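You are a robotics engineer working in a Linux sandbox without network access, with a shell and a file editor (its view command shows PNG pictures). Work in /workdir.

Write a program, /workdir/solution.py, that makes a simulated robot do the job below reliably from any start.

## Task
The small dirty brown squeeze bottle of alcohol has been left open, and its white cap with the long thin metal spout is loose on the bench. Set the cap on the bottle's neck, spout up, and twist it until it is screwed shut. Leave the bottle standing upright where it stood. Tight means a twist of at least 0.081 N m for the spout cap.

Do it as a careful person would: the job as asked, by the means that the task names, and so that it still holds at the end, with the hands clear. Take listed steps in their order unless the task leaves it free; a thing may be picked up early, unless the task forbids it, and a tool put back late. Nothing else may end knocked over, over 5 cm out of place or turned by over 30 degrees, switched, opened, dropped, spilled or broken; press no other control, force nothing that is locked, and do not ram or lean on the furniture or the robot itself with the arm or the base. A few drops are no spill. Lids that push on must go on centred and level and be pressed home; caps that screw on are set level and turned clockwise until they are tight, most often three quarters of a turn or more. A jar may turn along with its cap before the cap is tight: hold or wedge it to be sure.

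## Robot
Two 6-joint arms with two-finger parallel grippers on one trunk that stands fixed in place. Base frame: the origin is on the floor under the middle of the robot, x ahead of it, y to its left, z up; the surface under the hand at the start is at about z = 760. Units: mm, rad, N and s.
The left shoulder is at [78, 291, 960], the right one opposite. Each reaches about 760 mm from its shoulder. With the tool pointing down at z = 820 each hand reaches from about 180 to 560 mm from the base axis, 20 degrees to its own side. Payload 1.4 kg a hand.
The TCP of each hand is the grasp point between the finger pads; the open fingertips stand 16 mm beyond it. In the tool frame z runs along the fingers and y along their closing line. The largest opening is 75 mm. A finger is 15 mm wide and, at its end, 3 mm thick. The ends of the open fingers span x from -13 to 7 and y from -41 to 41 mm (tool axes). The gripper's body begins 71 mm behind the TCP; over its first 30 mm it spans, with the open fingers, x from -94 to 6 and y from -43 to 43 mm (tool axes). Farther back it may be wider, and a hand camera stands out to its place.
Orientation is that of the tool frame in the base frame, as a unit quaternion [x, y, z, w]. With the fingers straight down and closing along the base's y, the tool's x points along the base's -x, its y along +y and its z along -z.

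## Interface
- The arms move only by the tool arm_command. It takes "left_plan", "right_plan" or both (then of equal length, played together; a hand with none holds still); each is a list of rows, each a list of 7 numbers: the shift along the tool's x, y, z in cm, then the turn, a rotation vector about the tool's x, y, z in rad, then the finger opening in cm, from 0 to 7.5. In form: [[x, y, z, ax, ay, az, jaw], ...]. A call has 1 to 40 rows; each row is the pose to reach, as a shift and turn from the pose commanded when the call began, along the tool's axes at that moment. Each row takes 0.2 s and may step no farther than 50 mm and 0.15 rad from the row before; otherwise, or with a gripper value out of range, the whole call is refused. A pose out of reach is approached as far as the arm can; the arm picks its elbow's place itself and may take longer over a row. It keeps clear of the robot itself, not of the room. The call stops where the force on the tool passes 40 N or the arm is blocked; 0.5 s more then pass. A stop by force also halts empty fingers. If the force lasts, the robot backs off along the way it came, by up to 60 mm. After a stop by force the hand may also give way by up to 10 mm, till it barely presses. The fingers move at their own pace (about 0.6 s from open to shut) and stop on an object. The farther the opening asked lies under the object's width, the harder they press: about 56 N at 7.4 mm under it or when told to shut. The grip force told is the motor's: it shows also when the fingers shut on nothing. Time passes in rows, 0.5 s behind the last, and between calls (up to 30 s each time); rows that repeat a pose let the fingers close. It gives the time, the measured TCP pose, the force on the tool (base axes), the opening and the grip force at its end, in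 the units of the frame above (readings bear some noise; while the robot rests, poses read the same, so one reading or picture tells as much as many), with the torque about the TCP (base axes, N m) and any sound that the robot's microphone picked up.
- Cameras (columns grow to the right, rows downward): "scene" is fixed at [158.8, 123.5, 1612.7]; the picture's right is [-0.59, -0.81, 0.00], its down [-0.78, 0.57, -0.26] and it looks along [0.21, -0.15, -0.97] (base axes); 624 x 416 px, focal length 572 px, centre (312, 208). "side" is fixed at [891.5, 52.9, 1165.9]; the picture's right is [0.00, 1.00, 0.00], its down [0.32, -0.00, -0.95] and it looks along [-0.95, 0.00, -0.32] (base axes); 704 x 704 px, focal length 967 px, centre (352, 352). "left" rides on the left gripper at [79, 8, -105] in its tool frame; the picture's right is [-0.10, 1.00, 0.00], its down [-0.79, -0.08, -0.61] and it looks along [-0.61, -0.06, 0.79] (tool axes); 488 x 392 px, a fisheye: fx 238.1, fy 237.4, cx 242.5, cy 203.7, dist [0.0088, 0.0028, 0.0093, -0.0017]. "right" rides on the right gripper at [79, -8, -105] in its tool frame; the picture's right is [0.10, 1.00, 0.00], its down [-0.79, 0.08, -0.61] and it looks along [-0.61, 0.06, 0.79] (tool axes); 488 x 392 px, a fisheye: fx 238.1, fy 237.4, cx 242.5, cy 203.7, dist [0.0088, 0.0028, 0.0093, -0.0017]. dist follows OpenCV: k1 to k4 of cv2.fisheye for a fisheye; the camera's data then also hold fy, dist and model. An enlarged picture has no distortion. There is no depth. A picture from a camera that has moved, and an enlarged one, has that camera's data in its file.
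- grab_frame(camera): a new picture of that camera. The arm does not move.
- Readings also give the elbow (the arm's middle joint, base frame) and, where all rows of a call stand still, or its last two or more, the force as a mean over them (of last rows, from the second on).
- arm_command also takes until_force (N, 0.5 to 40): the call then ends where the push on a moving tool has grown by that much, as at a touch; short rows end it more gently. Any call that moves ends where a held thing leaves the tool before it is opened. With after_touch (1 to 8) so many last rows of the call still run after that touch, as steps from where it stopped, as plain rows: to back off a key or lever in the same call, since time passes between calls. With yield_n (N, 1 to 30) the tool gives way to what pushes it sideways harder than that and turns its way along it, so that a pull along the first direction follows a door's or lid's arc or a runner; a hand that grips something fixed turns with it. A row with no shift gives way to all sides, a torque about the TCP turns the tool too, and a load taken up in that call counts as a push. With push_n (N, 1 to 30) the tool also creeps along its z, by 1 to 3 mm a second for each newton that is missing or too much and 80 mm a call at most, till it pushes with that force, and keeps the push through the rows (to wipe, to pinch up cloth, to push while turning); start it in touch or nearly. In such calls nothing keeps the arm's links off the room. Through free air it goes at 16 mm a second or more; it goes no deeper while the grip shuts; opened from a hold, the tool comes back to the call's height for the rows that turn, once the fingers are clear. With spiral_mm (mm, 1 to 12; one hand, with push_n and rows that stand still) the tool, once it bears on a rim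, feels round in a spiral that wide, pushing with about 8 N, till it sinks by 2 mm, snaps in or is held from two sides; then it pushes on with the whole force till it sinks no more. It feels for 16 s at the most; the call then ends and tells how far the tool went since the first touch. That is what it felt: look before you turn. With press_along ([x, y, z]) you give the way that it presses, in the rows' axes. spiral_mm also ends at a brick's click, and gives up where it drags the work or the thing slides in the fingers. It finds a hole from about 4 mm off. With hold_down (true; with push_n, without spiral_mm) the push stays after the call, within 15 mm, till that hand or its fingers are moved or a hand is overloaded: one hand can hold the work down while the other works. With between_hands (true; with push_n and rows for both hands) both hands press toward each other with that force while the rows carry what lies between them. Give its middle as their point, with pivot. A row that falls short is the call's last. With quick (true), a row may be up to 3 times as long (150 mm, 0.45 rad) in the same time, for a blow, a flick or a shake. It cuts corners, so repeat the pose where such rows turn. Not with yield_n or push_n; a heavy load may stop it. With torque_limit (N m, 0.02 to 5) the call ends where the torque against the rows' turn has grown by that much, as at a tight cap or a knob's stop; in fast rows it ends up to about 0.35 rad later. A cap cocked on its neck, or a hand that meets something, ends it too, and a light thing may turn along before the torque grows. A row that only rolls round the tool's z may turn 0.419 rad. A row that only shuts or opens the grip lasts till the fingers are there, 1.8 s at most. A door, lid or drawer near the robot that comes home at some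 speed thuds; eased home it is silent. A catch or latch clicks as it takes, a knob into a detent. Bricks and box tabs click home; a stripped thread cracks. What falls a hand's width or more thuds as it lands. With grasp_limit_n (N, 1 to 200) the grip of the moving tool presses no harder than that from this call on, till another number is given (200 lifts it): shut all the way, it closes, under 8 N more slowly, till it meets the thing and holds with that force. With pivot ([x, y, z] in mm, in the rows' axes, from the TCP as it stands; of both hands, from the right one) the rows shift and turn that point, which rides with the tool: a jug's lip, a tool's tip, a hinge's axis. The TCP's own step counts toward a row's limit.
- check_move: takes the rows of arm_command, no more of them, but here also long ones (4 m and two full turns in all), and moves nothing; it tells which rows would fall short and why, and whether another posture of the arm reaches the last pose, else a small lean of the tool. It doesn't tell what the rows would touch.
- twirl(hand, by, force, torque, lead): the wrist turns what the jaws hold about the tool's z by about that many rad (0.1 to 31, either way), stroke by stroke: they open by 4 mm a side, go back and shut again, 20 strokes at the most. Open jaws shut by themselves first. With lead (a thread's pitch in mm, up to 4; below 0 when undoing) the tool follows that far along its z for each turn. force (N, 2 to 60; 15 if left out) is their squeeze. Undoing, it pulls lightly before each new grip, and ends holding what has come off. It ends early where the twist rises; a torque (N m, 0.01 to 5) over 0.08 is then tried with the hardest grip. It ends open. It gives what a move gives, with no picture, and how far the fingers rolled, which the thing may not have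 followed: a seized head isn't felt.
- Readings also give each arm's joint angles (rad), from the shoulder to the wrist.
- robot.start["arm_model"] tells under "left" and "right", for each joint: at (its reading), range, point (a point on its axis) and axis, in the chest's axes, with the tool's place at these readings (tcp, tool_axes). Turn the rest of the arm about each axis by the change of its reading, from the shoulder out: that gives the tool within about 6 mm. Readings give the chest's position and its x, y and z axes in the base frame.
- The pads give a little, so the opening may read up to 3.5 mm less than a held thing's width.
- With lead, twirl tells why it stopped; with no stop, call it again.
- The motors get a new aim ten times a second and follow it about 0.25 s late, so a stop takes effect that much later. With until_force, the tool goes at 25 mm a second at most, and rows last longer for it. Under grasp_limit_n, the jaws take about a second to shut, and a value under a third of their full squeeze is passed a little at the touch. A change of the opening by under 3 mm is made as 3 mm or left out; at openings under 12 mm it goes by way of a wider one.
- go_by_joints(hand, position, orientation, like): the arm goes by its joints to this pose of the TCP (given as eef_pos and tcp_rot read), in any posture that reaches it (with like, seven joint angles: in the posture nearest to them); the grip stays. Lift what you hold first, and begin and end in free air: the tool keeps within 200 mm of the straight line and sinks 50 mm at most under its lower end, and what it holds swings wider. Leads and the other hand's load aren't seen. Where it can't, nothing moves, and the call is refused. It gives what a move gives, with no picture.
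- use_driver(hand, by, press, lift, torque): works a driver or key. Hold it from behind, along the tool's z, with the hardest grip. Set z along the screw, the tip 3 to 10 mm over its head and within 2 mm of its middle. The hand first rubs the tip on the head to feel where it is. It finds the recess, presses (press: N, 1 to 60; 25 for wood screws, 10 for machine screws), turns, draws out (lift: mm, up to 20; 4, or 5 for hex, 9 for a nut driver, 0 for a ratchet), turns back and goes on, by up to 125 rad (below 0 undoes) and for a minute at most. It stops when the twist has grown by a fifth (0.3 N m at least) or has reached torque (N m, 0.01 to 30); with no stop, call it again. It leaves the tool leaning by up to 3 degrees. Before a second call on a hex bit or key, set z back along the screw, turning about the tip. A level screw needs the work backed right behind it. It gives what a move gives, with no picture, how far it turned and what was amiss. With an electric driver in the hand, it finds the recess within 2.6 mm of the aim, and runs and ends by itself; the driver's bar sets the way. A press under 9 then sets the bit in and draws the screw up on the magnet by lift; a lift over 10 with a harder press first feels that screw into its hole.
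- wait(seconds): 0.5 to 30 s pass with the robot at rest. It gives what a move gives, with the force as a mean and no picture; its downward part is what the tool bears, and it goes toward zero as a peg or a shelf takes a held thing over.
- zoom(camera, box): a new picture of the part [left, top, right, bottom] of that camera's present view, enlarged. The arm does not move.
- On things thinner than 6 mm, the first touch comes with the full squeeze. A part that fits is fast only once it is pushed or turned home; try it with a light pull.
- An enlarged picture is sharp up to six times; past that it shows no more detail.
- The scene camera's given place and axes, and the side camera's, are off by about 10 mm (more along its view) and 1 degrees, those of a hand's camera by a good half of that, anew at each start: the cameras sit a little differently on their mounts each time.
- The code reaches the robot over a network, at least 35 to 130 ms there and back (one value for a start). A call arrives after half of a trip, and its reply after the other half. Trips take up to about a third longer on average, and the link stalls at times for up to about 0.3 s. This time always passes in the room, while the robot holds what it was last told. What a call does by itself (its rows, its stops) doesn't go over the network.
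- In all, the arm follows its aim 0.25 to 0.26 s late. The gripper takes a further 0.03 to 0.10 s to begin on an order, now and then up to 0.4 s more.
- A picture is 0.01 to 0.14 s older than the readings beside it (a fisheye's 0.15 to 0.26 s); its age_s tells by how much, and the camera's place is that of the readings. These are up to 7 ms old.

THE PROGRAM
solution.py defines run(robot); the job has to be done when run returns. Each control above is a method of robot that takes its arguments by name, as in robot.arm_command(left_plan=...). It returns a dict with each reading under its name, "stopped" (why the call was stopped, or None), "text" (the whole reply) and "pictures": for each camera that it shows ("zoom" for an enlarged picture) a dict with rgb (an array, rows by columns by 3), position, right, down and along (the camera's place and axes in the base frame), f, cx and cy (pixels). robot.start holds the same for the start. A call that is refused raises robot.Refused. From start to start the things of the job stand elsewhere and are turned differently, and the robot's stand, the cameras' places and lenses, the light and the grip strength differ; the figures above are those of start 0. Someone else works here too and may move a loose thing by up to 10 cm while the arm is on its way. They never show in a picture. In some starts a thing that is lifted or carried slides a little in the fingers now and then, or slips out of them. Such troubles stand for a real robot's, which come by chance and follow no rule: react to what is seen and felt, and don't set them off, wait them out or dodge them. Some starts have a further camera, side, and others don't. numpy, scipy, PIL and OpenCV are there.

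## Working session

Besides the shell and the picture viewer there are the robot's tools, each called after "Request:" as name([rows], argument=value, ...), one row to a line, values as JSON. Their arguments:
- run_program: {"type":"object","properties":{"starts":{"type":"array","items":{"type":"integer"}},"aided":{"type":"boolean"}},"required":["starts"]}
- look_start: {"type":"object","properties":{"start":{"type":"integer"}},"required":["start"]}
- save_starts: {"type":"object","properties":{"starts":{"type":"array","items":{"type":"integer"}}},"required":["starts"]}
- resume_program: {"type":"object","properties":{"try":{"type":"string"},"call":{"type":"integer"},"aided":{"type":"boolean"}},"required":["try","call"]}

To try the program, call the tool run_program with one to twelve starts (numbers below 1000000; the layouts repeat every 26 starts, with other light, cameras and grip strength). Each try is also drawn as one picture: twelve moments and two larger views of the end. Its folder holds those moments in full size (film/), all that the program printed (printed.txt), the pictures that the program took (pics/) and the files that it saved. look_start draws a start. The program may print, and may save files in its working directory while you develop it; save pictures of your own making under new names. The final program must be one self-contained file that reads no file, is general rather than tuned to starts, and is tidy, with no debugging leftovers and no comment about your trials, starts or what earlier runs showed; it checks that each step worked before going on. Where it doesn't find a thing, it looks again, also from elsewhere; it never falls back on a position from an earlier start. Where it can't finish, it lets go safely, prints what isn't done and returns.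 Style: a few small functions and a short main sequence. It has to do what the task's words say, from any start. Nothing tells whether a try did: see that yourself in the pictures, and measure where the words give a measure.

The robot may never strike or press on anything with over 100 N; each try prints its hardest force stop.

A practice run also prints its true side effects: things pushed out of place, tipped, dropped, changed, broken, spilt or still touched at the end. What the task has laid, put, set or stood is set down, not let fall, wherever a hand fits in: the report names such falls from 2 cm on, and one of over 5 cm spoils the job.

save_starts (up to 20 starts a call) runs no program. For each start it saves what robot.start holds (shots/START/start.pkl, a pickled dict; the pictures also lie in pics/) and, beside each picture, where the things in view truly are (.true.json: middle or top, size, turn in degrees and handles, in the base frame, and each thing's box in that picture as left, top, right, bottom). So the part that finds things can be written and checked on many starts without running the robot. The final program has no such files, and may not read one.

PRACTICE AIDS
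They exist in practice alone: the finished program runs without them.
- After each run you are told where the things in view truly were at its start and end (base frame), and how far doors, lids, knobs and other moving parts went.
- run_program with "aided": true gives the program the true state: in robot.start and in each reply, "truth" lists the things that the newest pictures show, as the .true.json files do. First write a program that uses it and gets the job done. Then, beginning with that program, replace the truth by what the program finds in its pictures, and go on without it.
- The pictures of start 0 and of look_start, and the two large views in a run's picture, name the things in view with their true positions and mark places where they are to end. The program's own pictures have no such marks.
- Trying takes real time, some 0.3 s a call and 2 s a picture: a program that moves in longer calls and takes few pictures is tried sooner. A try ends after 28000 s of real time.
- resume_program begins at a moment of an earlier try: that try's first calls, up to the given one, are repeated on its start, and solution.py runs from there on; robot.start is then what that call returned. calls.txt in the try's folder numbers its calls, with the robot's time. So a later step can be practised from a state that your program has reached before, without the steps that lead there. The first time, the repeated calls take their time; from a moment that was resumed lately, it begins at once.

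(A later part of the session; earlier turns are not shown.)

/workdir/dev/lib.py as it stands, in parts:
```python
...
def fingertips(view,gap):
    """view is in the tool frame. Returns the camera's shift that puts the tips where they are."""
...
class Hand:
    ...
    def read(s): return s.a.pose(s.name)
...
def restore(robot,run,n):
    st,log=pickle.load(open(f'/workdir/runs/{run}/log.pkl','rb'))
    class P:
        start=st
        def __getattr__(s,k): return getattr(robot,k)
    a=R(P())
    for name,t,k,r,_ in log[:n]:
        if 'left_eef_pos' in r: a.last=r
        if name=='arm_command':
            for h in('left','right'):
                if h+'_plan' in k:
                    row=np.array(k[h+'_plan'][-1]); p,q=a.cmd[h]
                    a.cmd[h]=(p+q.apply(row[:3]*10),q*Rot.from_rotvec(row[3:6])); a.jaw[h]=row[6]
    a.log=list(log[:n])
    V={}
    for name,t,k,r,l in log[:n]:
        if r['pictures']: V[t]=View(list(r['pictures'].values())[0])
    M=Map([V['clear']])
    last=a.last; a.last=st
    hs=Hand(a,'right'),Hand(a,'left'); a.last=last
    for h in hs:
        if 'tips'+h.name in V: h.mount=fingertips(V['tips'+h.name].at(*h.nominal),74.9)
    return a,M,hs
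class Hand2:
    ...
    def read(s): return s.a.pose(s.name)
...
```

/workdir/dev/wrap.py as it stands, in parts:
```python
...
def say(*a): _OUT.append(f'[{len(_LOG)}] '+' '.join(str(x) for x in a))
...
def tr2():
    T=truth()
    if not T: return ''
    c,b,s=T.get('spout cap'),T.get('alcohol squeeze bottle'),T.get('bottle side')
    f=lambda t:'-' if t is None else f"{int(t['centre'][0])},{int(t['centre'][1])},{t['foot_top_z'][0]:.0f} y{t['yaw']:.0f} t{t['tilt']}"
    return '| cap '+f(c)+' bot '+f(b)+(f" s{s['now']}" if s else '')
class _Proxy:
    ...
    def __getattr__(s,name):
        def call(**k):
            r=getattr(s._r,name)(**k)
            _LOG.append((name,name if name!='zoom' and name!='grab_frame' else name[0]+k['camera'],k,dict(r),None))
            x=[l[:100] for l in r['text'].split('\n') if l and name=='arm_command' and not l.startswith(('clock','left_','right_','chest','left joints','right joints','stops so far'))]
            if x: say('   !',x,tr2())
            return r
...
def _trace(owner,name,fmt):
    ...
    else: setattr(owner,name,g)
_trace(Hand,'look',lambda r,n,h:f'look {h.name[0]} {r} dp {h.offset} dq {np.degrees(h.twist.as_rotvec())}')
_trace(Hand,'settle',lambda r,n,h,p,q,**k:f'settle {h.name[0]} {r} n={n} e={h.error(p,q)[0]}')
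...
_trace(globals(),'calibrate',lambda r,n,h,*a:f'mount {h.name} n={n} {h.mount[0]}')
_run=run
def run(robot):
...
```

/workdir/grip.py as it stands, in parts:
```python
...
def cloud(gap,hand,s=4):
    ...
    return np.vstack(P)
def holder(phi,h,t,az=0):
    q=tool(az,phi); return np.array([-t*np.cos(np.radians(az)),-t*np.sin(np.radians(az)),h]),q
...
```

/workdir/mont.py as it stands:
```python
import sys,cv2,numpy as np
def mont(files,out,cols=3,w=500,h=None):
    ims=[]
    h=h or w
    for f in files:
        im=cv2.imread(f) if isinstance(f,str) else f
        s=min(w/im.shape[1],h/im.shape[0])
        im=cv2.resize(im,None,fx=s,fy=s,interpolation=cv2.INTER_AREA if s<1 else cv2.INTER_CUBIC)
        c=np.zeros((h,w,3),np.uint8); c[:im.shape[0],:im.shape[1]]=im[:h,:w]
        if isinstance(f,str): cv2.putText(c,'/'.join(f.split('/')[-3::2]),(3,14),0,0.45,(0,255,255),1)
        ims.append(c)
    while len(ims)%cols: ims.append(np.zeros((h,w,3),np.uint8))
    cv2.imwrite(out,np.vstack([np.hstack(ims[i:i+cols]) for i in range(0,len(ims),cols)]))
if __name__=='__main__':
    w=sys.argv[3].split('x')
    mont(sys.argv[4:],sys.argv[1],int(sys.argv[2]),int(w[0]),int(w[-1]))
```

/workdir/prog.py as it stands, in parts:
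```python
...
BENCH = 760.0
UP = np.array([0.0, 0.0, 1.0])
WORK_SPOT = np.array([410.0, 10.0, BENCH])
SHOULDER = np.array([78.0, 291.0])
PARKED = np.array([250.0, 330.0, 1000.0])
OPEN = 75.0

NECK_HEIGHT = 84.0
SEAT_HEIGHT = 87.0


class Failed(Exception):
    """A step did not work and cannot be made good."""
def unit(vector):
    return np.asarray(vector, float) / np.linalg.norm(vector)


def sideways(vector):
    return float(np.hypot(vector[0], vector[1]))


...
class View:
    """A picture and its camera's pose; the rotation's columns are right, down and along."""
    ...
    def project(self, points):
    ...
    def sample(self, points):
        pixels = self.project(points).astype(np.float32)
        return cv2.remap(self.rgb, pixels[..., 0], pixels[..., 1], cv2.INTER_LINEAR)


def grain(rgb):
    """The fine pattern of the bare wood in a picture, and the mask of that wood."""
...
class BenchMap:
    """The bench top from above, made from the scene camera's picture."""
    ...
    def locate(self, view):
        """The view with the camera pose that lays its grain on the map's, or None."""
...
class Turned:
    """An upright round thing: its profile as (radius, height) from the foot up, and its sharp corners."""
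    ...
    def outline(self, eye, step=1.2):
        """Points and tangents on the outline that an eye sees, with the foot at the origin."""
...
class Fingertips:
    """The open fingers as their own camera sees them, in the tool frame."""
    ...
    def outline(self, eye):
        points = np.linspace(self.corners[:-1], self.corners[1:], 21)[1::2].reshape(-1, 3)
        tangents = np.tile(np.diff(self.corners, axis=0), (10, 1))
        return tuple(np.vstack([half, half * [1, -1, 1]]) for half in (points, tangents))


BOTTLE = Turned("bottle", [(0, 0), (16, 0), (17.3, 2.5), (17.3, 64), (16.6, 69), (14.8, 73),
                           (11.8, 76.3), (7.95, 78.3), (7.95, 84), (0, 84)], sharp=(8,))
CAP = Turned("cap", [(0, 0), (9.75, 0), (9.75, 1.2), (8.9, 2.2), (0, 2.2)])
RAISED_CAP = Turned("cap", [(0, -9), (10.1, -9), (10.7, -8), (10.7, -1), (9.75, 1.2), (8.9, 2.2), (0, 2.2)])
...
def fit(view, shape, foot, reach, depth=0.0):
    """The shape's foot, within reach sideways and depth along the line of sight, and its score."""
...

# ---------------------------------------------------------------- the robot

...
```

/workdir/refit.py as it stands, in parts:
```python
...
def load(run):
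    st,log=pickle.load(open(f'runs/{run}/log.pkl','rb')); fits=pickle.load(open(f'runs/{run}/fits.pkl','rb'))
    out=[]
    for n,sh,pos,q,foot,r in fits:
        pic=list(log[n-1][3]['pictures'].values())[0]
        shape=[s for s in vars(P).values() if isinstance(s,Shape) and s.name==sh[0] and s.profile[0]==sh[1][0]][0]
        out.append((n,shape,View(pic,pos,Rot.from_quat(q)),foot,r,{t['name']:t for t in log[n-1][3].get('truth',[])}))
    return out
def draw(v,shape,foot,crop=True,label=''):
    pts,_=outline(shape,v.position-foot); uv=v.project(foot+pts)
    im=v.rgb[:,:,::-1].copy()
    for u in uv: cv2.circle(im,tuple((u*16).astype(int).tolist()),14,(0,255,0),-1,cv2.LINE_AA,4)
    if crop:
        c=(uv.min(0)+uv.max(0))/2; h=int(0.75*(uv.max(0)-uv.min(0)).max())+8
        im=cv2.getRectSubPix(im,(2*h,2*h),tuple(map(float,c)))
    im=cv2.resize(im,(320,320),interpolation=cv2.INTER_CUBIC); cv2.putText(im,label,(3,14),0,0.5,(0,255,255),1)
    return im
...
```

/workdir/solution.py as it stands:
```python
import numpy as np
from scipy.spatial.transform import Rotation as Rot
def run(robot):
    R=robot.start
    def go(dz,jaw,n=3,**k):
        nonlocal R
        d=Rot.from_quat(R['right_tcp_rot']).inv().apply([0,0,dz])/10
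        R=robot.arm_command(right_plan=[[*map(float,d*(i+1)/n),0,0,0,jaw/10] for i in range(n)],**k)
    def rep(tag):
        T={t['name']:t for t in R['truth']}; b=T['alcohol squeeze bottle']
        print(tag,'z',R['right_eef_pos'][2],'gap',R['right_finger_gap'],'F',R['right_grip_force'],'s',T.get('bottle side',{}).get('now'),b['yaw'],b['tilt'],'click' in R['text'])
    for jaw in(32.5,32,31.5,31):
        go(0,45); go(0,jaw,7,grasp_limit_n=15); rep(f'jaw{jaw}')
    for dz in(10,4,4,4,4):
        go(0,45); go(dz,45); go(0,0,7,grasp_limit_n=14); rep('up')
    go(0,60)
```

```bash
cd /workdir && python3 - <<'E'
s=open('prog.py').read()
head=s[:s.index('# ---------------------------------------------------------------- the robot')]
head=head.replace('''WORK_SPOT = np.array([410.0, 10.0, BENCH])
''','').replace('''NECK_HEIGHT = 84.0
SEAT_HEIGHT = 87.0
''','''SEAT = 87 * UP
TIP = np.array([-4.0, 0.0, 16.0])
LOOKOUTS = ((420, -20), (400, -150), (400, 110))
''').replace('OPEN = 75.0\n\n','OPEN = 75.0\n')
head=head.replace('''BOTTLE = Turned("bottle", [(0, 0), (16, 0), (17.3, 2.5), (17.3, 64), (16.6, 69), (14.8, 73),
                           (11.8, 76.3), (7.95, 78.3), (7.95, 84), (0, 84)], sharp=(8,))
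''','''BODY = [(0, 0), (16, 0), (17.3, 2.5), (17.3, 64), (16.6, 69), (14.8, 73), (11.8, 76.3)]
BOTTLE = Turned("bottle", BODY + [(7.95, 78.3), (7.95, 84), (0, 84)], sharp=(8,))
CAPPED_BOTTLE = Turned("bottle", BODY + [(10.7, 77), (10.7, 84), (8.9, 87.2), (0, 87.2)])
''')
body='''def share(mask, radius):
    """The share of each cell's surroundings that the mask covers."""
    kernel = cv2.getStructuringElement(cv2.MORPH_ELLIPSE, (2 * radius + 1,) * 2).astype(np.float32)
    return cv2.filter2D(mask.astype(np.float32), -1, kernel / kernel.sum())


def find(view, shape):
    """The foot of the cap or the bottle, told by its colour on bare wood and by its outline, or None."""
    x, y = np.meshgrid(np.arange(250, 650, 1.5), np.arange(-380, 260, 1.5))
    feet = np.dstack([x, y, np.full_like(x, BENCH)])
    rgb = view.sample(feet + 0.6 * shape.top)
    colour = np.log(rgb.astype(np.float32) + 8)
    r, g, b = cv2.split(colour - np.median(colour[grain(rgb)[1] > 0], axis=0))
    pale, tint = b - r, np.abs(g - (r + b) / 2)
    wood = (np.abs(pale) < 0.14) & (tint < 0.06) & (r > -0.9)
    if shape is CAP:
        alike = 1.4 * share((pale > 0.3) & (tint < 0.1) & (r > -0.1), 6) * share(wood, 16) ** 2
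    else:
        alike = share((pale > 0.12) & (pale < 0.45) & (tint < 0.06) & (np.abs(r + 0.5) < 0.6), 10) * share(wood, 27) ** 2
    alike = cv2.GaussianBlur(alike, (0, 0), 1.5)
    peaks = (alike == cv2.dilate(alike, np.ones((21, 21)))) & (alike > 0.25)
    best, found = 0.2, None
    for foot, likeness in zip(feet[peaks], alike[peaks]):
        foot, score = fit(view, shape, foot, 14)
        if score * likeness > best:
            best, found = score * likeness, foot
    return found


# ---------------------------------------------------------------- the robot

def tool(yaw, lean):
    """Fingers down with the gripper's body toward yaw, leaning back so that the body goes down."""
    return Rot.from_euler("ZY", [yaw, 180 + lean], degrees=True)


class Rig:
    """The robot, its newest readings and the map of the bench."""

    def __init__(self, robot):
        self.robot, self.readings, self.map = robot, robot.start, None
        self.left, self.right = Capper(self, "left", 1), Holder(self, "right", -1)

    def grab(self, camera):
        return self.robot.grab_frame(camera=camera)["pictures"][camera]

    def zoom(self, camera, pixel, half):
        size = np.array(self.robot.start["pictures"][camera]["rgb"].shape[1::-1])
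        middle = np.clip(pixel, half, size - half)
        box = [int(edge) for edge in (*(middle - half), *(middle + half))]
        return self.robot.zoom(camera=camera, box=box)["pictures"]["zoom"]


class Hand:
    """One arm. Its poses are the readings, put right by the last look at the bench."""

    def __init__(self, rig, name, side):
        self.rig, self.name, self.side = rig, name, side
        self.jaw, self.load = OPEN, None
        self.offset, self.twist = np.zeros(3), Rot.identity()
        position, rotation = self.pose()
        camera = View(rig.robot.start["pictures"][name])
        self.mount = rotation.inv().apply(camera.position - position), rotation.inv() * camera.rotation

    def reading(self, what):
        return np.array(self.rig.readings[f"{self.name}_{what}"])

    def pose(self):
        return self.reading("eef_pos") + self.offset, self.twist * Rot.from_quat(self.reading("tcp_rot"))

    def place_of(self, point):
        """Where a point that rides with the tool is."""
        position, rotation = self.pose()
        return position + rotation.apply(point)

    def in_tool(self, place):
        position, rotation = self.pose()
        return rotation.inv().apply(place - position)

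    def bearing(self, place):
        x, y = place[:2] - SHOULDER * [1, self.side]
        return np.degrees(np.arctan2(y, x))

    def view(self, picture):
        return View(picture, self.place_of(self.mount[0]), self.pose()[1] * self.mount[1])

    def zoom(self, place, half):
        pixel = self.view(self.rig.robot.start["pictures"][self.name]).project(place)
        return self.rig.zoom(self.name, pixel, half)

    def calibrate(self):
        """Finds where the camera sits on the hand, from how it sees the open fingertips."""
        for lookout in LOOKOUTS:
            self.go(*self.pose_over(np.array([*lookout, BENCH]), 190))
            view = View(self.zoom(self.place_of(Fingertips.top), 95), *self.mount)
            shift, score = fit(view, Fingertips(), np.zeros(3), 14, depth=22)
            if score > 0.5:
                self.mount = self.mount[0] - shift, self.mount[1]
                return
        raise Failed(f"the {self.name} camera does not show its fingertips")

    def look(self):
        """Puts the pose right by the grain that the hand's camera sees; gives that view, or None."""
        view = self.rig.map.locate(self.view(self.rig.grab(self.name)))
        if view is not None:
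            rotation = view.rotation * self.mount[1].inv()
            self.offset = view.position - rotation.apply(self.mount[0]) - self.reading("eef_pos")
            self.twist = rotation * Rot.from_quat(self.reading("tcp_rot")).inv()
        return view

    def measure(self, shape, foot, reach=6):
        """The foot of a shape that should be about there, from a close picture."""
        picture = self.zoom(foot + 0.7 * shape.top, 45 if shape.name == "cap" else 80)
        foot, score = fit(self.view(picture), shape, foot, reach, depth=8)
        if score < 0.35:
            raise Failed(f"the {shape.name} is not where it was expected")
        return foot

    def play(self, rows, **options):
        """Runs rows of (shift, turn) in base axes; tells whether a rising torque ended them."""
        to_tool = self.pose()[1].inv()
        plan = [[*map(float, to_tool.apply(shift) / 10), *map(float, to_tool.apply(turn)), self.jaw / 10]
                for shift, turn in rows]
        self.rig.readings = self.rig.robot.arm_command(**{f"{self.name}_plan": plan}, **options)
        stopped = self.rig.readings["stopped"]
        if stopped and "torque" not in stopped:
            raise Failed(f"the {self.name} hand was stopped: {stopped}")
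        return bool(stopped)

    def move(self, shift, turn=np.zeros(3), step=30):
        count = int(np.clip(np.ceil(max(np.linalg.norm(shift) / step, np.linalg.norm(turn) / 0.12)), 1, 40))
        self.play([(shift * k / count, turn * k / count) for k in range(1, count + 1)])

    def error(self, position, rotation):
        now, turned = self.pose()
        return position - now, (rotation * turned.inv()).as_rotvec()

    def go(self, position, rotation, step=30):
        self.move(*self.error(position, rotation), step)

    def settle(self, position, rotation, near=1.0, level=2.0):
        """Takes up what the soft joints leave of a move."""
        for _ in range(10):
            shift, turn = self.error(position, rotation)
            if sideways(shift) < near and abs(shift[2]) < level and np.linalg.norm(turn) < 0.02:
                return
            self.move(0.8 * shift, 0.8 * turn, step=10)
        if np.linalg.norm(self.error(position, rotation)[0]) > 2 * level:
            raise Failed(f"the {self.name} hand does not get to its place")

    def rise(self, height):
        """Goes straight up till the fingertips are that high over the bench."""
        for _ in range(3):
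            missing = BENCH + height - self.place_of(TIP)[2]
            if missing <= 0:
                return
            self.move((missing + 12) * UP, step=15)
        raise Failed(f"the {self.name} hand does not get clear")

    def park(self):
        self.go(PARKED * [1, self.side, 1], tool(90 * self.side, 0))

    def open(self, jaw=OPEN):
        self.jaw, self.load = jaw, None
        self.play([(np.zeros(3), np.zeros(3))] * 2)

    def grip(self, force, jaw=0.0):
        """Shuts the fingers with that force, no farther than jaw, and tells their opening."""
        self.jaw = jaw
        self.play([(np.zeros(3), np.zeros(3))] * 7, grasp_limit_n=force)
        return self.reading("finger_gap")

    def twist_about(self, axis, angle, rows, sink, **options):
        """Swings the tool about the upright line through a place; anticlockwise is positive."""
        arm = self.pose()[0] - axis
        parts = np.outer(np.arange(1, rows + 1) / rows, UP)
        return self.play([(Rot.from_rotvec(turn).apply(arm) - arm - sink * part, turn)
                          for part, turn in zip(parts, np.radians(angle) * parts)], **options)

    def pose_with_load(self, place):
        rotation = self.pose_over(place, 0)[1]
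        return place - rotation.apply(self.load), rotation

    def carry(self, place):
        """Carries the load there in short stretches, keeping it at that place's height."""
        position, rotation = self.pose_with_load(place)
        self.move((self.error(position, rotation)[0][2] + 6) * UP, step=8)
        for _ in range(20):
            shift, turn = self.error(position, rotation)
            if sideways(shift) < 5:
                return
            part = min(1.0, 40 / sideways(shift))
            self.move(shift * [part, part, 0.7], part * turn, step=7)
            self.check_hold()
        raise Failed(f"the {self.name} hand does not get to its place")

    def lower(self, place, press):
        """Brings the load straight down on a place, then bears on it till the joints give by press mm."""
        height = self.pose()[0][2]
        for steps in range(60):
            shift = place - self.place_of(self.load)
            if 2 * steps - (height - self.pose()[0][2]) > 24:
                return
            if shift[2] > -2.5:
                break
            self.move(shift * [0.5, 0.5, 0] - 2 * UP)
        self.move(-press * UP, step=2)


class Capper(Hand):
    """The hand for the cap."""
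    heights, spread = (110, 60, 14), 30

    def pose_over(self, foot, height):
        """The pose that has the fingers' lowest corner on the cap's axis, that high over its foot."""
        rotation = tool(self.bearing(foot) + 110, 20)
        return foot + height * UP - rotation.apply(TIP), rotation

    def take(self, foot):
        self.open(16)
        self.grip(30)
        self.check_hold()
        self.load = self.in_tool(foot)

    def check_hold(self):
        if not 1.5 < self.reading("finger_gap") < 9:
            raise Failed("the cap is not in the fingers")


class Holder(Hand):
    """The hand for the bottle. It takes it below the shoulder, and never squeezes it by much."""
    heights, spread = (165, 110, 60), OPEN

    def pose_over(self, foot, height):
        """The pose that takes the bottle from the side, with the camera above it."""
        rotation = tool(self.bearing(foot) - 112, 48)
        return foot + height * UP - 5 * unit(rotation.apply(UP) * [1, 1, 0]), rotation

    def take(self, foot):
        self.open(45)
        self.grip(14, jaw=32)
        self.check_hold()
        self.load = self.in_tool(foot)

    def check_hold(self):
        if self.reading("grip_force") < 3:
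            self.grip(14, jaw=32)
        if self.reading("grip_force") < 3 or self.reading("finger_gap") > 38:
            raise Failed("the bottle is not in the fingers")


# ---------------------------------------------------------------- the steps

def sight(hand, shape):
    """Where a thing stands, as the scene camera shows it or else the hand's own from a few places."""
    for lookout in (None, *LOOKOUTS):
        if lookout is None:
            view = View(hand.rig.grab("scene"))
        else:
            hand.go(*hand.pose_over(np.array([*lookout, BENCH]), 190))
            view = hand.look()
        foot = None if view is None else find(view, shape)
        if foot is not None:
            return foot
    raise Failed(f"the {shape.name} is nowhere to be seen")


def close_in(hand, shape, foot):
    """Measures a thing that stands between the open fingers, centres them and takes it."""
    hand.look()
    foot = hand.measure(shape, foot)
    hand.settle(*hand.pose_over(foot, hand.heights[-1]))
    hand.take(foot)
    return foot


def pick_up(hand, shape, foot):
    """Comes down on a standing thing, measuring it anew on the way, and takes it. Gives its foot."""
    for height in hand.heights[:-1]:
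        hand.go(*hand.pose_over(foot, height))
        if hand.look() is None:
            raise Failed(f"the {hand.name} camera does not know the bench")
        foot = hand.measure(shape, foot, reach=12)
        hand.jaw = hand.spread
    hand.settle(*hand.pose_over(foot, hand.heights[-1]))
    return close_in(hand, shape, foot)


def set_down(hand, place):
    """Carries the load there just clear of the bench, stands it down and opens the fingers."""
    place = np.array([*place[:2], hand.place_of(hand.load)[2]])
    hand.carry(place + 10 * UP)
    hand.look()
    hand.lower(place, press=6)
    foot = hand.place_of(hand.load)
    hand.open(hand.spread)
    return foot


def seat_cap(rig, aside):
    """Sets the cap on the neck and starts it on the thread; gives the place of its foot."""
    left, right = rig.left, rig.right
    right.look()
    seat = right.measure(BOTTLE, right.place_of(right.load)) + SEAT
    left.carry(seat + 20 * UP)
    left.look()
    left.load = left.in_tool(left.measure(RAISED_CAP, left.place_of(left.load)))
    left.settle(*left.pose_with_load(seat + 14 * UP), level=4)
    left.look()
    probe(rig, seat)
    left.lower(seat, press=10)
    probe(rig, seat)
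    left.twist_about(seat, -30, 6, sink=4)
    apart = left.pose()[0] - right.pose()[0]
    left.move(32 * UP, step=4)
    rise = (left.pose()[0] - right.pose()[0] - apart)[2]
    say("pull", round(rise, 1), left.reading("contact_force"), tr2())
    if rise > 7:
        raise Failed("the cap did not catch on the thread")
    left.move(-22 * UP, step=4)
    return left.place_of(left.load)


def screw_cap(hand, foot):
    """Twists the cap by its rim, stroke by stroke, till it holds against three strokes in a row."""
    tight, height = 0, -4
    for _ in range(20):
        hand.open(32)
        hand.go(*hand.pose_over(foot, height))
        foot = hand.measure(RAISED_CAP, foot)
        hand.settle(*hand.pose_over(foot, height), near=1.5, level=1.5)
        gap = hand.grip(28)
        if not 17 < gap < 21.5:
            height += -2 if gap < 12 else 2
            continue
        tight = tight + 1 if hand.twist_about(foot, -30, 14, sink=3, torque_limit=0.10) else 0
        if tight == 3:
            hand.open(40)
            hand.go(*hand.pose_over(foot, height))
            return
    raise Failed("the cap did not come tight")


def withdraw(hand):
    hand.rise(150)
    hand.jaw = OPEN
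    hand.park()


def run(robot):
    rig = Rig(robot)
    left, right = rig.left, rig.right
    left.park()
    right.park()
    rig.map = BenchMap(View(rig.grab("scene")))
    for hand in (left, right):
        hand.calibrate()
        hand.look()
        hand.park()
    cap = pick_up(left, CAP, sight(left, CAP))
    spot = np.clip(cap + [25, 0, 0], right.offset + [385, 55, 0], right.offset + [430, 55, 1000])
    aside = spot + [-10, 100, 12]
    left.carry(aside)
    home = pick_up(right, BOTTLE, sight(right, BOTTLE))
    close_in(right, BOTTLE, set_down(right, spot))
    right.move(-8 * UP, step=2)
    screw_cap(left, seat_cap(rig, aside))
    withdraw(left)
    set_down(right, home)
    withdraw(right)
    say("final", sight(right, CAPPED_BOTTLE) - home)
'''
open('prog.py','w').write(head+body)
w=open('dev/wrap.py').read()
a=w.index("_trace(Hand,'look'"); b=w.index("_run=run")
w=w[:a]+'''_trace(Hand,'look',lambda r,n,h:f'look {h.name[0]} {r is not None} dp {h.offset} dq {np.degrees(h.twist.as_rotvec())}')
_trace(Hand,'settle',lambda r,n,h,p,q,**k:f'settle {h.name[0]} n={n} e={h.error(p,q)[0]}')
_trace(Hand,'grip',lambda r,n,h,f,*a,**k:f'grip {h.name[0]} {r} {h.reading("grip_force")} {tr2()}')
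_trace(Hand,'lower',lambda r,n,h,pl,*a,**k:f'lower {h.name[0]} n={n} e={h.place_of(h.load)-pl} F={h.reading("contact_force")} {tr2()}')
_trace(Hand,'carry',lambda r,n,h,pl,*a,**k:f'carry {h.name[0]} n={n} e={h.place_of(h.load)-pl} {tr2()}')
_trace(Hand,'twist_about',lambda r,n,h,ax,ang,*a,**k:f'twist {r} tip {h.place_of(TIP)-ax} Tz {h.reading("torque")[2]:.2f} {tr2()}' if ang<0 else '')
_trace(Hand,'calibrate',lambda r,n,h,*a:f'mount {h.name} n={n} {h.mount[0]}')
_f=fit
def _fit(r,n,v,sh,foot,*a,**k):
    nm=[k for k,x in globals().items() if x is sh]
    if not nm: return f'fit {type(sh).__name__} {r[0]} {r[1]:.2f}'
    _FITS.append((len(_LOG),nm[0],v.position,v.rotation.as_quat(),foot,r))
    return f'fit {nm[0]} {r[0]} d={r[0]-foot} s={r[1]:.2f} {tr2()}'
_trace(globals(),'fit',_fit)
_trace(globals(),'find',lambda r,n,v,sh:f'find {sh.name} {r}')
def probe(rig,seat):
    l,r=rig.left,rig.right
    v=r.view(r.zoom(seat,60)); c=l.place_of(l.load)
    f,s=fit(v,RAISED_CAP,c,6,8)
    say(f'probe right sees cap-seat {f-seat} left thinks {c-seat} s={s:.2f}',tr2())
'''+w[b:]
w=w.replace("x=[l[:100] for l","x=[l[:130] for l")
open('dev/wrap.py','w').write(w)
r=open('refit.py').read()
r=r.replace("shape=[s for s in vars(P).values() if isinstance(s,Shape) and s.name==sh[0] and s.profile[0]==sh[1][0]][0]","shape=getattr(P,sh)").replace("outline(shape,v.position-foot)","shape.outline(v.position-foot)")
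open('refit.py','w').write(r)
E
cat prog.py dev/wrap.py > solution.py; python3 -c "import solution"; python3 - <<'E'
import sys; sys.path.insert(0,'/workdir'); import os; os.chdir('/workdir')
src=open('grip.py').read()
import numpy as np
from scipy.spatial import cKDTree
from prog import *
exec(src[src.index('def box'):src.index('def holder')])
for h in (52,60,64):
    q=tool(-65,48); p=h*UP-5*unit(q.apply(UP)*[1,1,0]); T=cKDTree(p+q.apply(cloud(33,'right',2)))
    for gap in (32,40):
        o=[]
        for yaw in range(35,90,10):
            q2=tool(yaw,20); o.append(T.query(80*UP-q2.apply(TIP)+q2.apply(cloud(gap,'left',2)),distance_upper_bound=50)[0].min())
        print(h,gap,np.round(o))
E
```

```text
52 32 [9. 9. 9. 9. 6. 4.]
52 40 [6. 6. 6. 6. 6. 4.]
60 32 [4. 4. 4. 4. 0. 0.]
60 40 [1. 1. 1. 1. 0. 0.]
64 32 [1. 1. 2. 2. 1. 0.]
64 40 [0. 0. 0. 1. 0. 0.]
```

```bash
cd /workdir && cat > t19.py <<'E'
src=open('grip.py').read()
import numpy as np
from scipy.spatial import cKDTree
from prog import *
exec(src[src.index('def box'):src.index('def holder')])
print('angle between',list(range(100,151,10)))
for hl in (48,54):
 for h in (52,60):
  for cl in (20,25):
    q=tool(-65,hl); p=h*UP-5*unit(q.apply(UP)*[1,1,0]); H=cloud(33,'right',2); W=p+q.apply(H); T=cKDTree(W)
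    o=[]
    for yaw in range(35,90,10):
        q2=tool(yaw,cl); C=cloud(30,'left',2); V=80*UP-q2.apply(TIP)+q2.apply(C); d,i=T.query(V,distance_upper_bound=50)
        lo=V[:,2]<140
        o.append(f'{d[lo].min():3.0f}/{d[~lo].min():2.0f}')
    k=d.argmin()
    print(hl,h,cl,' '.join(o),'ground',round(W[:,2].min()),C[k].round(),H[i[k]].round())
E
python3 t19.py
```

```text
angle between [100, 110, 120, 130, 140, 150]
48 52 20  10/18  10/18  10/13   9/ 9  10/ 6  10/ 4 ground 12 [  78.   -4. -103.] [ 102.  -14. -132.]
48 52 25   9/21   9/20  10/18   9/15  10/13  10/11 ground 12 [  3. -18.  16.] [  7.  16. -28.]
48 60 20   4/12   5/13   5/ 9   5/ 4   4/ 0   5/ 0 ground 20 [  82.    0. -103.] [ 100.  -20. -130.]
48 60 25   3/15   4/14   4/12   5/ 9   4/ 6   5/ 4 ground 20 [  90.   -4. -103.] [ 102.  -14. -132.]
54 52 20  13/27  12/28  12/25  12/22  12/18  13/14 ground 2 [  5. -18.  16.] [  7.  16. -28.]
54 52 25  12/32  12/31  12/29  12/28  12/26  13/23 ground 2 [  2. -18.  16.] [  7.  16. -25.]
54 60 20   7/26   7/22   7/19   6/15   6/12   7/ 8 ground 10 [ -0. -18.  16.] [  7.  16. -18.]
54 60 25   6/27   6/25   6/23   6/22   6/19   7/16 ground 10 [ -2. -18.  16.] [  7.  16. -16.]
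```

```bash
cd /workdir && python3 - <<'E'
s=open('prog.py').read()
s=s.replace("+ 110, 20)","+ 110, 25)").replace("(165, 110, 60), OPEN","(165, 105, 53), OPEN").replace("[385, 55, 0]","[385, 60, 0]").replace("[430, 55, 1000]","[415, 60, 1000]").replace("It takes it below the shoulder, and never squeezes it by much.","It shuts only a little under the bottle's width, so as not to squeeze it.")
open('prog.py','w').write(s)
E
cat prog.py dev/wrap.py > solution.py
```

```text
(no output)
```

Request:
run_program(starts=[5,9,13,14], aided=true)

```text
start 5: the program ran to its end; ended at 270 s after 192 calls; force stops 0; side effects: none; picture: runs/022_start5/film.png
truly, at the start (base frame, mm): alcohol squeeze bottle middle [399.0, -44.0, 802.0], turned -83.0 degrees; bottle side middle [401.0, -58.0, 797.0], slid to -0.0 (shut 0.0, open 5.0); spout cap middle [360.0, 60.0, 782.0], turned 90.0 degrees; star screwdriver middle [547.0, 124.0, 822.0], turned 90.0 degrees; flat screwdriver middle [547.0, 148.0, 822.0], turned 90.0 degrees; three-wing screwdriver middle [547.0, 172.0, 822.0], turned 90.0 degrees; screwdriver rack middle [545.0, 135.0, 794.0], turned 90.0 degrees; bottle cap middle [610.0, 265.0, 872.0], turned 30.0 degrees; customer phone middle [585.0, -145.0, 764.0], turned 92.0 degrees; bit case lid middle [582.0, -265.0, 780.0], turned to -0.0 degrees (shut 0.0, open 110.0); customer phone middle [582.0, -58.0, 764.0], turned 88.0 degrees; replacement battery middle [585.0, 30.0, 762.0], turned 93.0 degrees; bit case middle [580.0, -265.0, 769.0], turned 90.0 degrees; alcohol refill bottle middle [610.0, 265.0, 817.0], turned 30.0 degrees; solder reel middle [560.0, -370.0, 774.0], turned 110.0 degrees; parts tray middle [640.0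, 155.0, 767.0], turned 90.0 degrees
truly, at the end (base frame, mm): alcohol squeeze bottle middle [403.0, -46.0, 802.0], turned -85.0 degrees; spout cap middle [403.0, -46.0, 867.0], turned 178.0 degrees; bottle side middle [404.0, -60.0, 797.0], slid to -0.0 (shut 0.0, open 5.0); three-wing screwdriver middle [547.0, 172.0, 822.0], turned 90.0 degrees; solder reel middle [560.0, -370.0, 774.0], turned 110.0 degrees; flat screwdriver middle [547.0, 148.0, 822.0], turned 90.0 degrees; bottle cap middle [610.0, 265.0, 872.0], turned 30.0 degrees; star screwdriver middle [547.0, 124.0, 822.0], turned 90.0 degrees; bit case lid middle [582.0, -265.0, 780.0], turned to -0.0 degrees (shut 0.0, open 110.0); soldering iron middle [555.0, 433.0, 798.0], turned 90.0 degrees; bit case middle [580.0, -265.0, 769.0], turned 90.0 degrees; screwdriver rack middle [545.0, 135.0, 794.0], turned 90.0 degrees; bottle cap middle [640.0, 345.0, 892.0], turned 30.0 degrees; alcohol refill bottle middle [610.0, 265.0, 817.0], turned 30.0 degrees; iron rest middle [555.0, 460.0, 781.0], turned 90.0 degrees; tube light button middle [50.0, -684.0, 1202.0], slid to -0.0 (shut 0.0, open 2.0)
truly, parts that move: bottle side slides from 0 (shut) to 5 (open) mm: -0 at the start, -0 to -0 on the way, -0 at the end; bit case lid turns from 0 (shut) to 110 (open) degrees: -0 at the start, -0 to -0 on the way, -0 at the end; tube light button slides from 0 (shut) to 2 (open) mm: -0 at the start, -0 to -0 on the way, -0 at the end

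start 9: the program ran to its end; ended at 92 s after 75 calls; force stops 0; side effects: alcohol bottle was pushed out of place; alcohol bottle is still touched; bottle wall is still touched; alcohol bottle/cap is still touched; picture: runs/022_start9/film.png
truly, at the start (base frame, mm): alcohol squeeze bottle middle [445.0, -101.0, 802.0], turned 179.0 degrees; bottle side middle [431.0, -101.0, 797.0], slid to -0.0 (shut 0.0, open 5.0); spout cap middle [360.0, -40.0, 782.0], turned 90.0 degrees; three-wing screwdriver middle [547.0, 72.0, 822.0], turned 90.0 degrees; flat screwdriver middle [547.0, 48.0, 822.0], turned 90.0 degrees; star screwdriver middle [547.0, 24.0, 822.0], turned 90.0 degrees; screwdriver rack middle [545.0, 35.0, 794.0], turned 90.0 degrees; bottle cap middle [610.0, 165.0, 872.0], turned 30.0 degrees; customer phone middle [582.0, -158.0, 764.0], turned 88.0 degrees; customer phone middle [585.0, -245.0, 764.0], turned 92.0 degrees; replacement battery middle [585.0, -70.0, 762.0], turned 93.0 degrees; alcohol refill bottle middle [610.0, 165.0, 817.0], turned 30.0 degrees; bit case lid middle [582.0, -365.0, 780.0], turned to -0.0 degrees (shut 0.0, open 110.0); bottle cap middle [640.0, 245.0, 892.0], turned 30.0 degrees; bit case middle [580.0, -365.0, 769.0], turned 90.0 degrees; parts tray middle [640.0, 55.0, 767.0], turned 90.0 degrees
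truly, at the end (base frame, mm): alcohol squeeze bottle middle [386.0, 61.0, 802.0], turned -162.0 degrees; spout cap middle [373.0, 149.0, 795.0], turned 114.0 degrees; bottle side middle [375.0, 57.0, 797.0], slid to 2.4 (shut 0.0, open 5.0); screwdriver rack middle [545.0, 35.0, 794.0], turned 90.0 degrees; flat screwdriver middle [547.0, 48.0, 822.0], turned 90.0 degrees; three-wing screwdriver middle [547.0, 72.0, 822.0], turned 90.0 degrees; star screwdriver middle [547.0, 24.0, 822.0], turned 90.0 degrees; alcohol refill bottle middle [610.0, 165.0, 817.0], turned 30.0 degrees; replacement battery middle [585.0, -70.0, 762.0], turned 93.0 degrees; bottle cap middle [610.0, 165.0, 872.0], turned 30.0 degrees; parts tray middle [640.0, 55.0, 767.0], turned 90.0 degrees; soldering iron middle [555.0, 333.0, 798.0], turned 90.0 degrees; iron rest middle [555.0, 360.0, 781.0], turned 90.0 degrees; distilled water bottle middle [640.0, 245.0, 827.0], turned 30.0 degrees; customer phone middle [582.0, -158.0, 764.0], turned 88.0 degrees; opening pick middle [666.0, -37.0, 761.0], turned -160.0 degrees
truly, parts that move: bottle side slides from 0 (shut) to 5 (open) mm: -0 at the start, -0 to 2.4 on the way, 2.4 at the end; bit case lid turns from 0 (shut) to 110 (open) degrees: -0 at the start, -0 to -0 on the way, -0 at the end
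EXC Failed('the right hand was stopped: stopped in row 4 (right hand): the held thing left the tool; the commanded pose is now the measured one')

start 13: the program ran to its end; ended at 268 s after 192 calls; force stops 0; side effects: none; picture: runs/022_start13/film.png
truly, at the start (base frame, mm): alcohol squeeze bottle middle [482.0, -54.0, 802.0], turned -73.0 degrees; spout cap middle [460.0, 10.0, 782.0], turned 90.0 degrees; bottle side middle [486.0, -68.0, 797.0], slid to -0.0 (shut 0.0, open 5.0); flat screwdriver middle [647.0, 98.0, 822.0], turned 90.0 degrees; star screwdriver middle [647.0, 74.0, 822.0], turned 90.0 degrees; three-wing screwdriver middle [647.0, 122.0, 822.0], turned 90.0 degrees; screwdriver rack middle [645.0, 85.0, 794.0], turned 90.0 degrees
truly, at the end (base frame, mm): alcohol squeeze bottle middle [482.0, -56.0, 802.0], turned -71.0 degrees; spout cap middle [482.0, -56.0, 867.0], turned 172.0 degrees; bottle side middle [486.0, -70.0, 797.0], slid to -0.0 (shut 0.0, open 5.0)
truly, parts that move: bottle side slides from 0 (shut) to 5 (open) mm: -0 at the start, -0 to -0 on the way, -0 at the end; bit case lid turns from 0 (shut) to 110 (open) degrees: -0 at the start, -0 to -0 on the way, -0 at the end

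start 14: the program ran to its end; ended at 259 s after 192 calls; force stops 0; side effects: none; picture: runs/022_start14/film.png
truly, at the start (base frame, mm): alcohol squeeze bottle middle [433.0, -57.0, 802.0], turned 177.0 degrees; spout cap middle [360.0, -40.0, 782.0], turned 90.0 degrees; bottle side middle [419.0, -56.0, 797.0], slid to -0.0 (shut 0.0, open 5.0); three-wing screwdriver middle [547.0, 72.0, 822.0], turned 90.0 degrees; flat screwdriver middle [547.0, 48.0, 822.0], turned 90.0 degrees; star screwdriver middle [547.0, 24.0, 822.0], turned 90.0 degrees; screwdriver rack middle [545.0, 35.0, 794.0], turned 90.0 degrees; bottle cap middle [610.0, 165.0, 872.0], turned 30.0 degrees; alcohol refill bottle middle [610.0, 165.0, 817.0], turned 30.0 degrees; replacement battery middle [585.0, -70.0, 762.0], turned 93.0 degrees; customer phone middle [582.0, -158.0, 764.0], turned 88.0 degrees; parts tray middle [640.0, 55.0, 767.0], turned 90.0 degrees; customer phone middle [585.0, -245.0, 764.0], turned 92.0 degrees
truly, at the end (base frame, mm): alcohol squeeze bottle middle [437.0, -58.0, 802.0], turned -177.0 degrees; spout cap middle [437.0, -58.0, 867.0], turned -178.0 degrees; bottle side middle [422.0, -59.0, 797.0], slid to -0.0 (shut 0.0, open 5.0); bit case lid middle [581.0, -365.0, 780.0], turned to -0.0 degrees (shut 0.0, open 110.0); bottle cap middle [640.0, 245.0, 892.0], turned 30.0 degrees; bottle cap middle [610.0, 165.0, 872.0], turned 30.0 degrees; bit case middle [580.0, -365.0, 769.0], turned 90.0 degrees; solder reel middle [560.0, -470.0, 774.0], turned 110.0 degrees; customer phone middle [585.0, -245.0, 764.0], turned 92.0 degrees; three-wing screwdriver middle [547.0, 72.0, 822.0], turned 90.0 degrees; distilled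 water bottle middle [640.0, 245.0, 827.0], turned 30.0 degrees; alcohol refill bottle middle [610.0, 165.0, 817.0], turned 30.0 degrees; flat screwdriver middle [547.0, 48.0, 822.0], turned 90.0 degrees; customer phone middle [582.0, -158.0, 764.0], turned 88.0 degrees; star screwdriver middle [547.0, 24.0, 822.0], turned 90.0 degrees; jar lid middle [675.0, -340.0, 832.0], turned 100.0 degrees
truly, parts that move: bottle side slides from 0 (shut) to 5 (open) mm: -0 at the start, -0 to 2.2 on the way, -0 at the end; soldering dial turns from 0 (shut) to 180 (open) degrees: 0 at the start, 0 to 0 on the way, 0 at the end; bit case lid turns from 0 (shut) to 110 (open) degrees: -0 at the start, -0 to -0 on the way, -0 at the end
```

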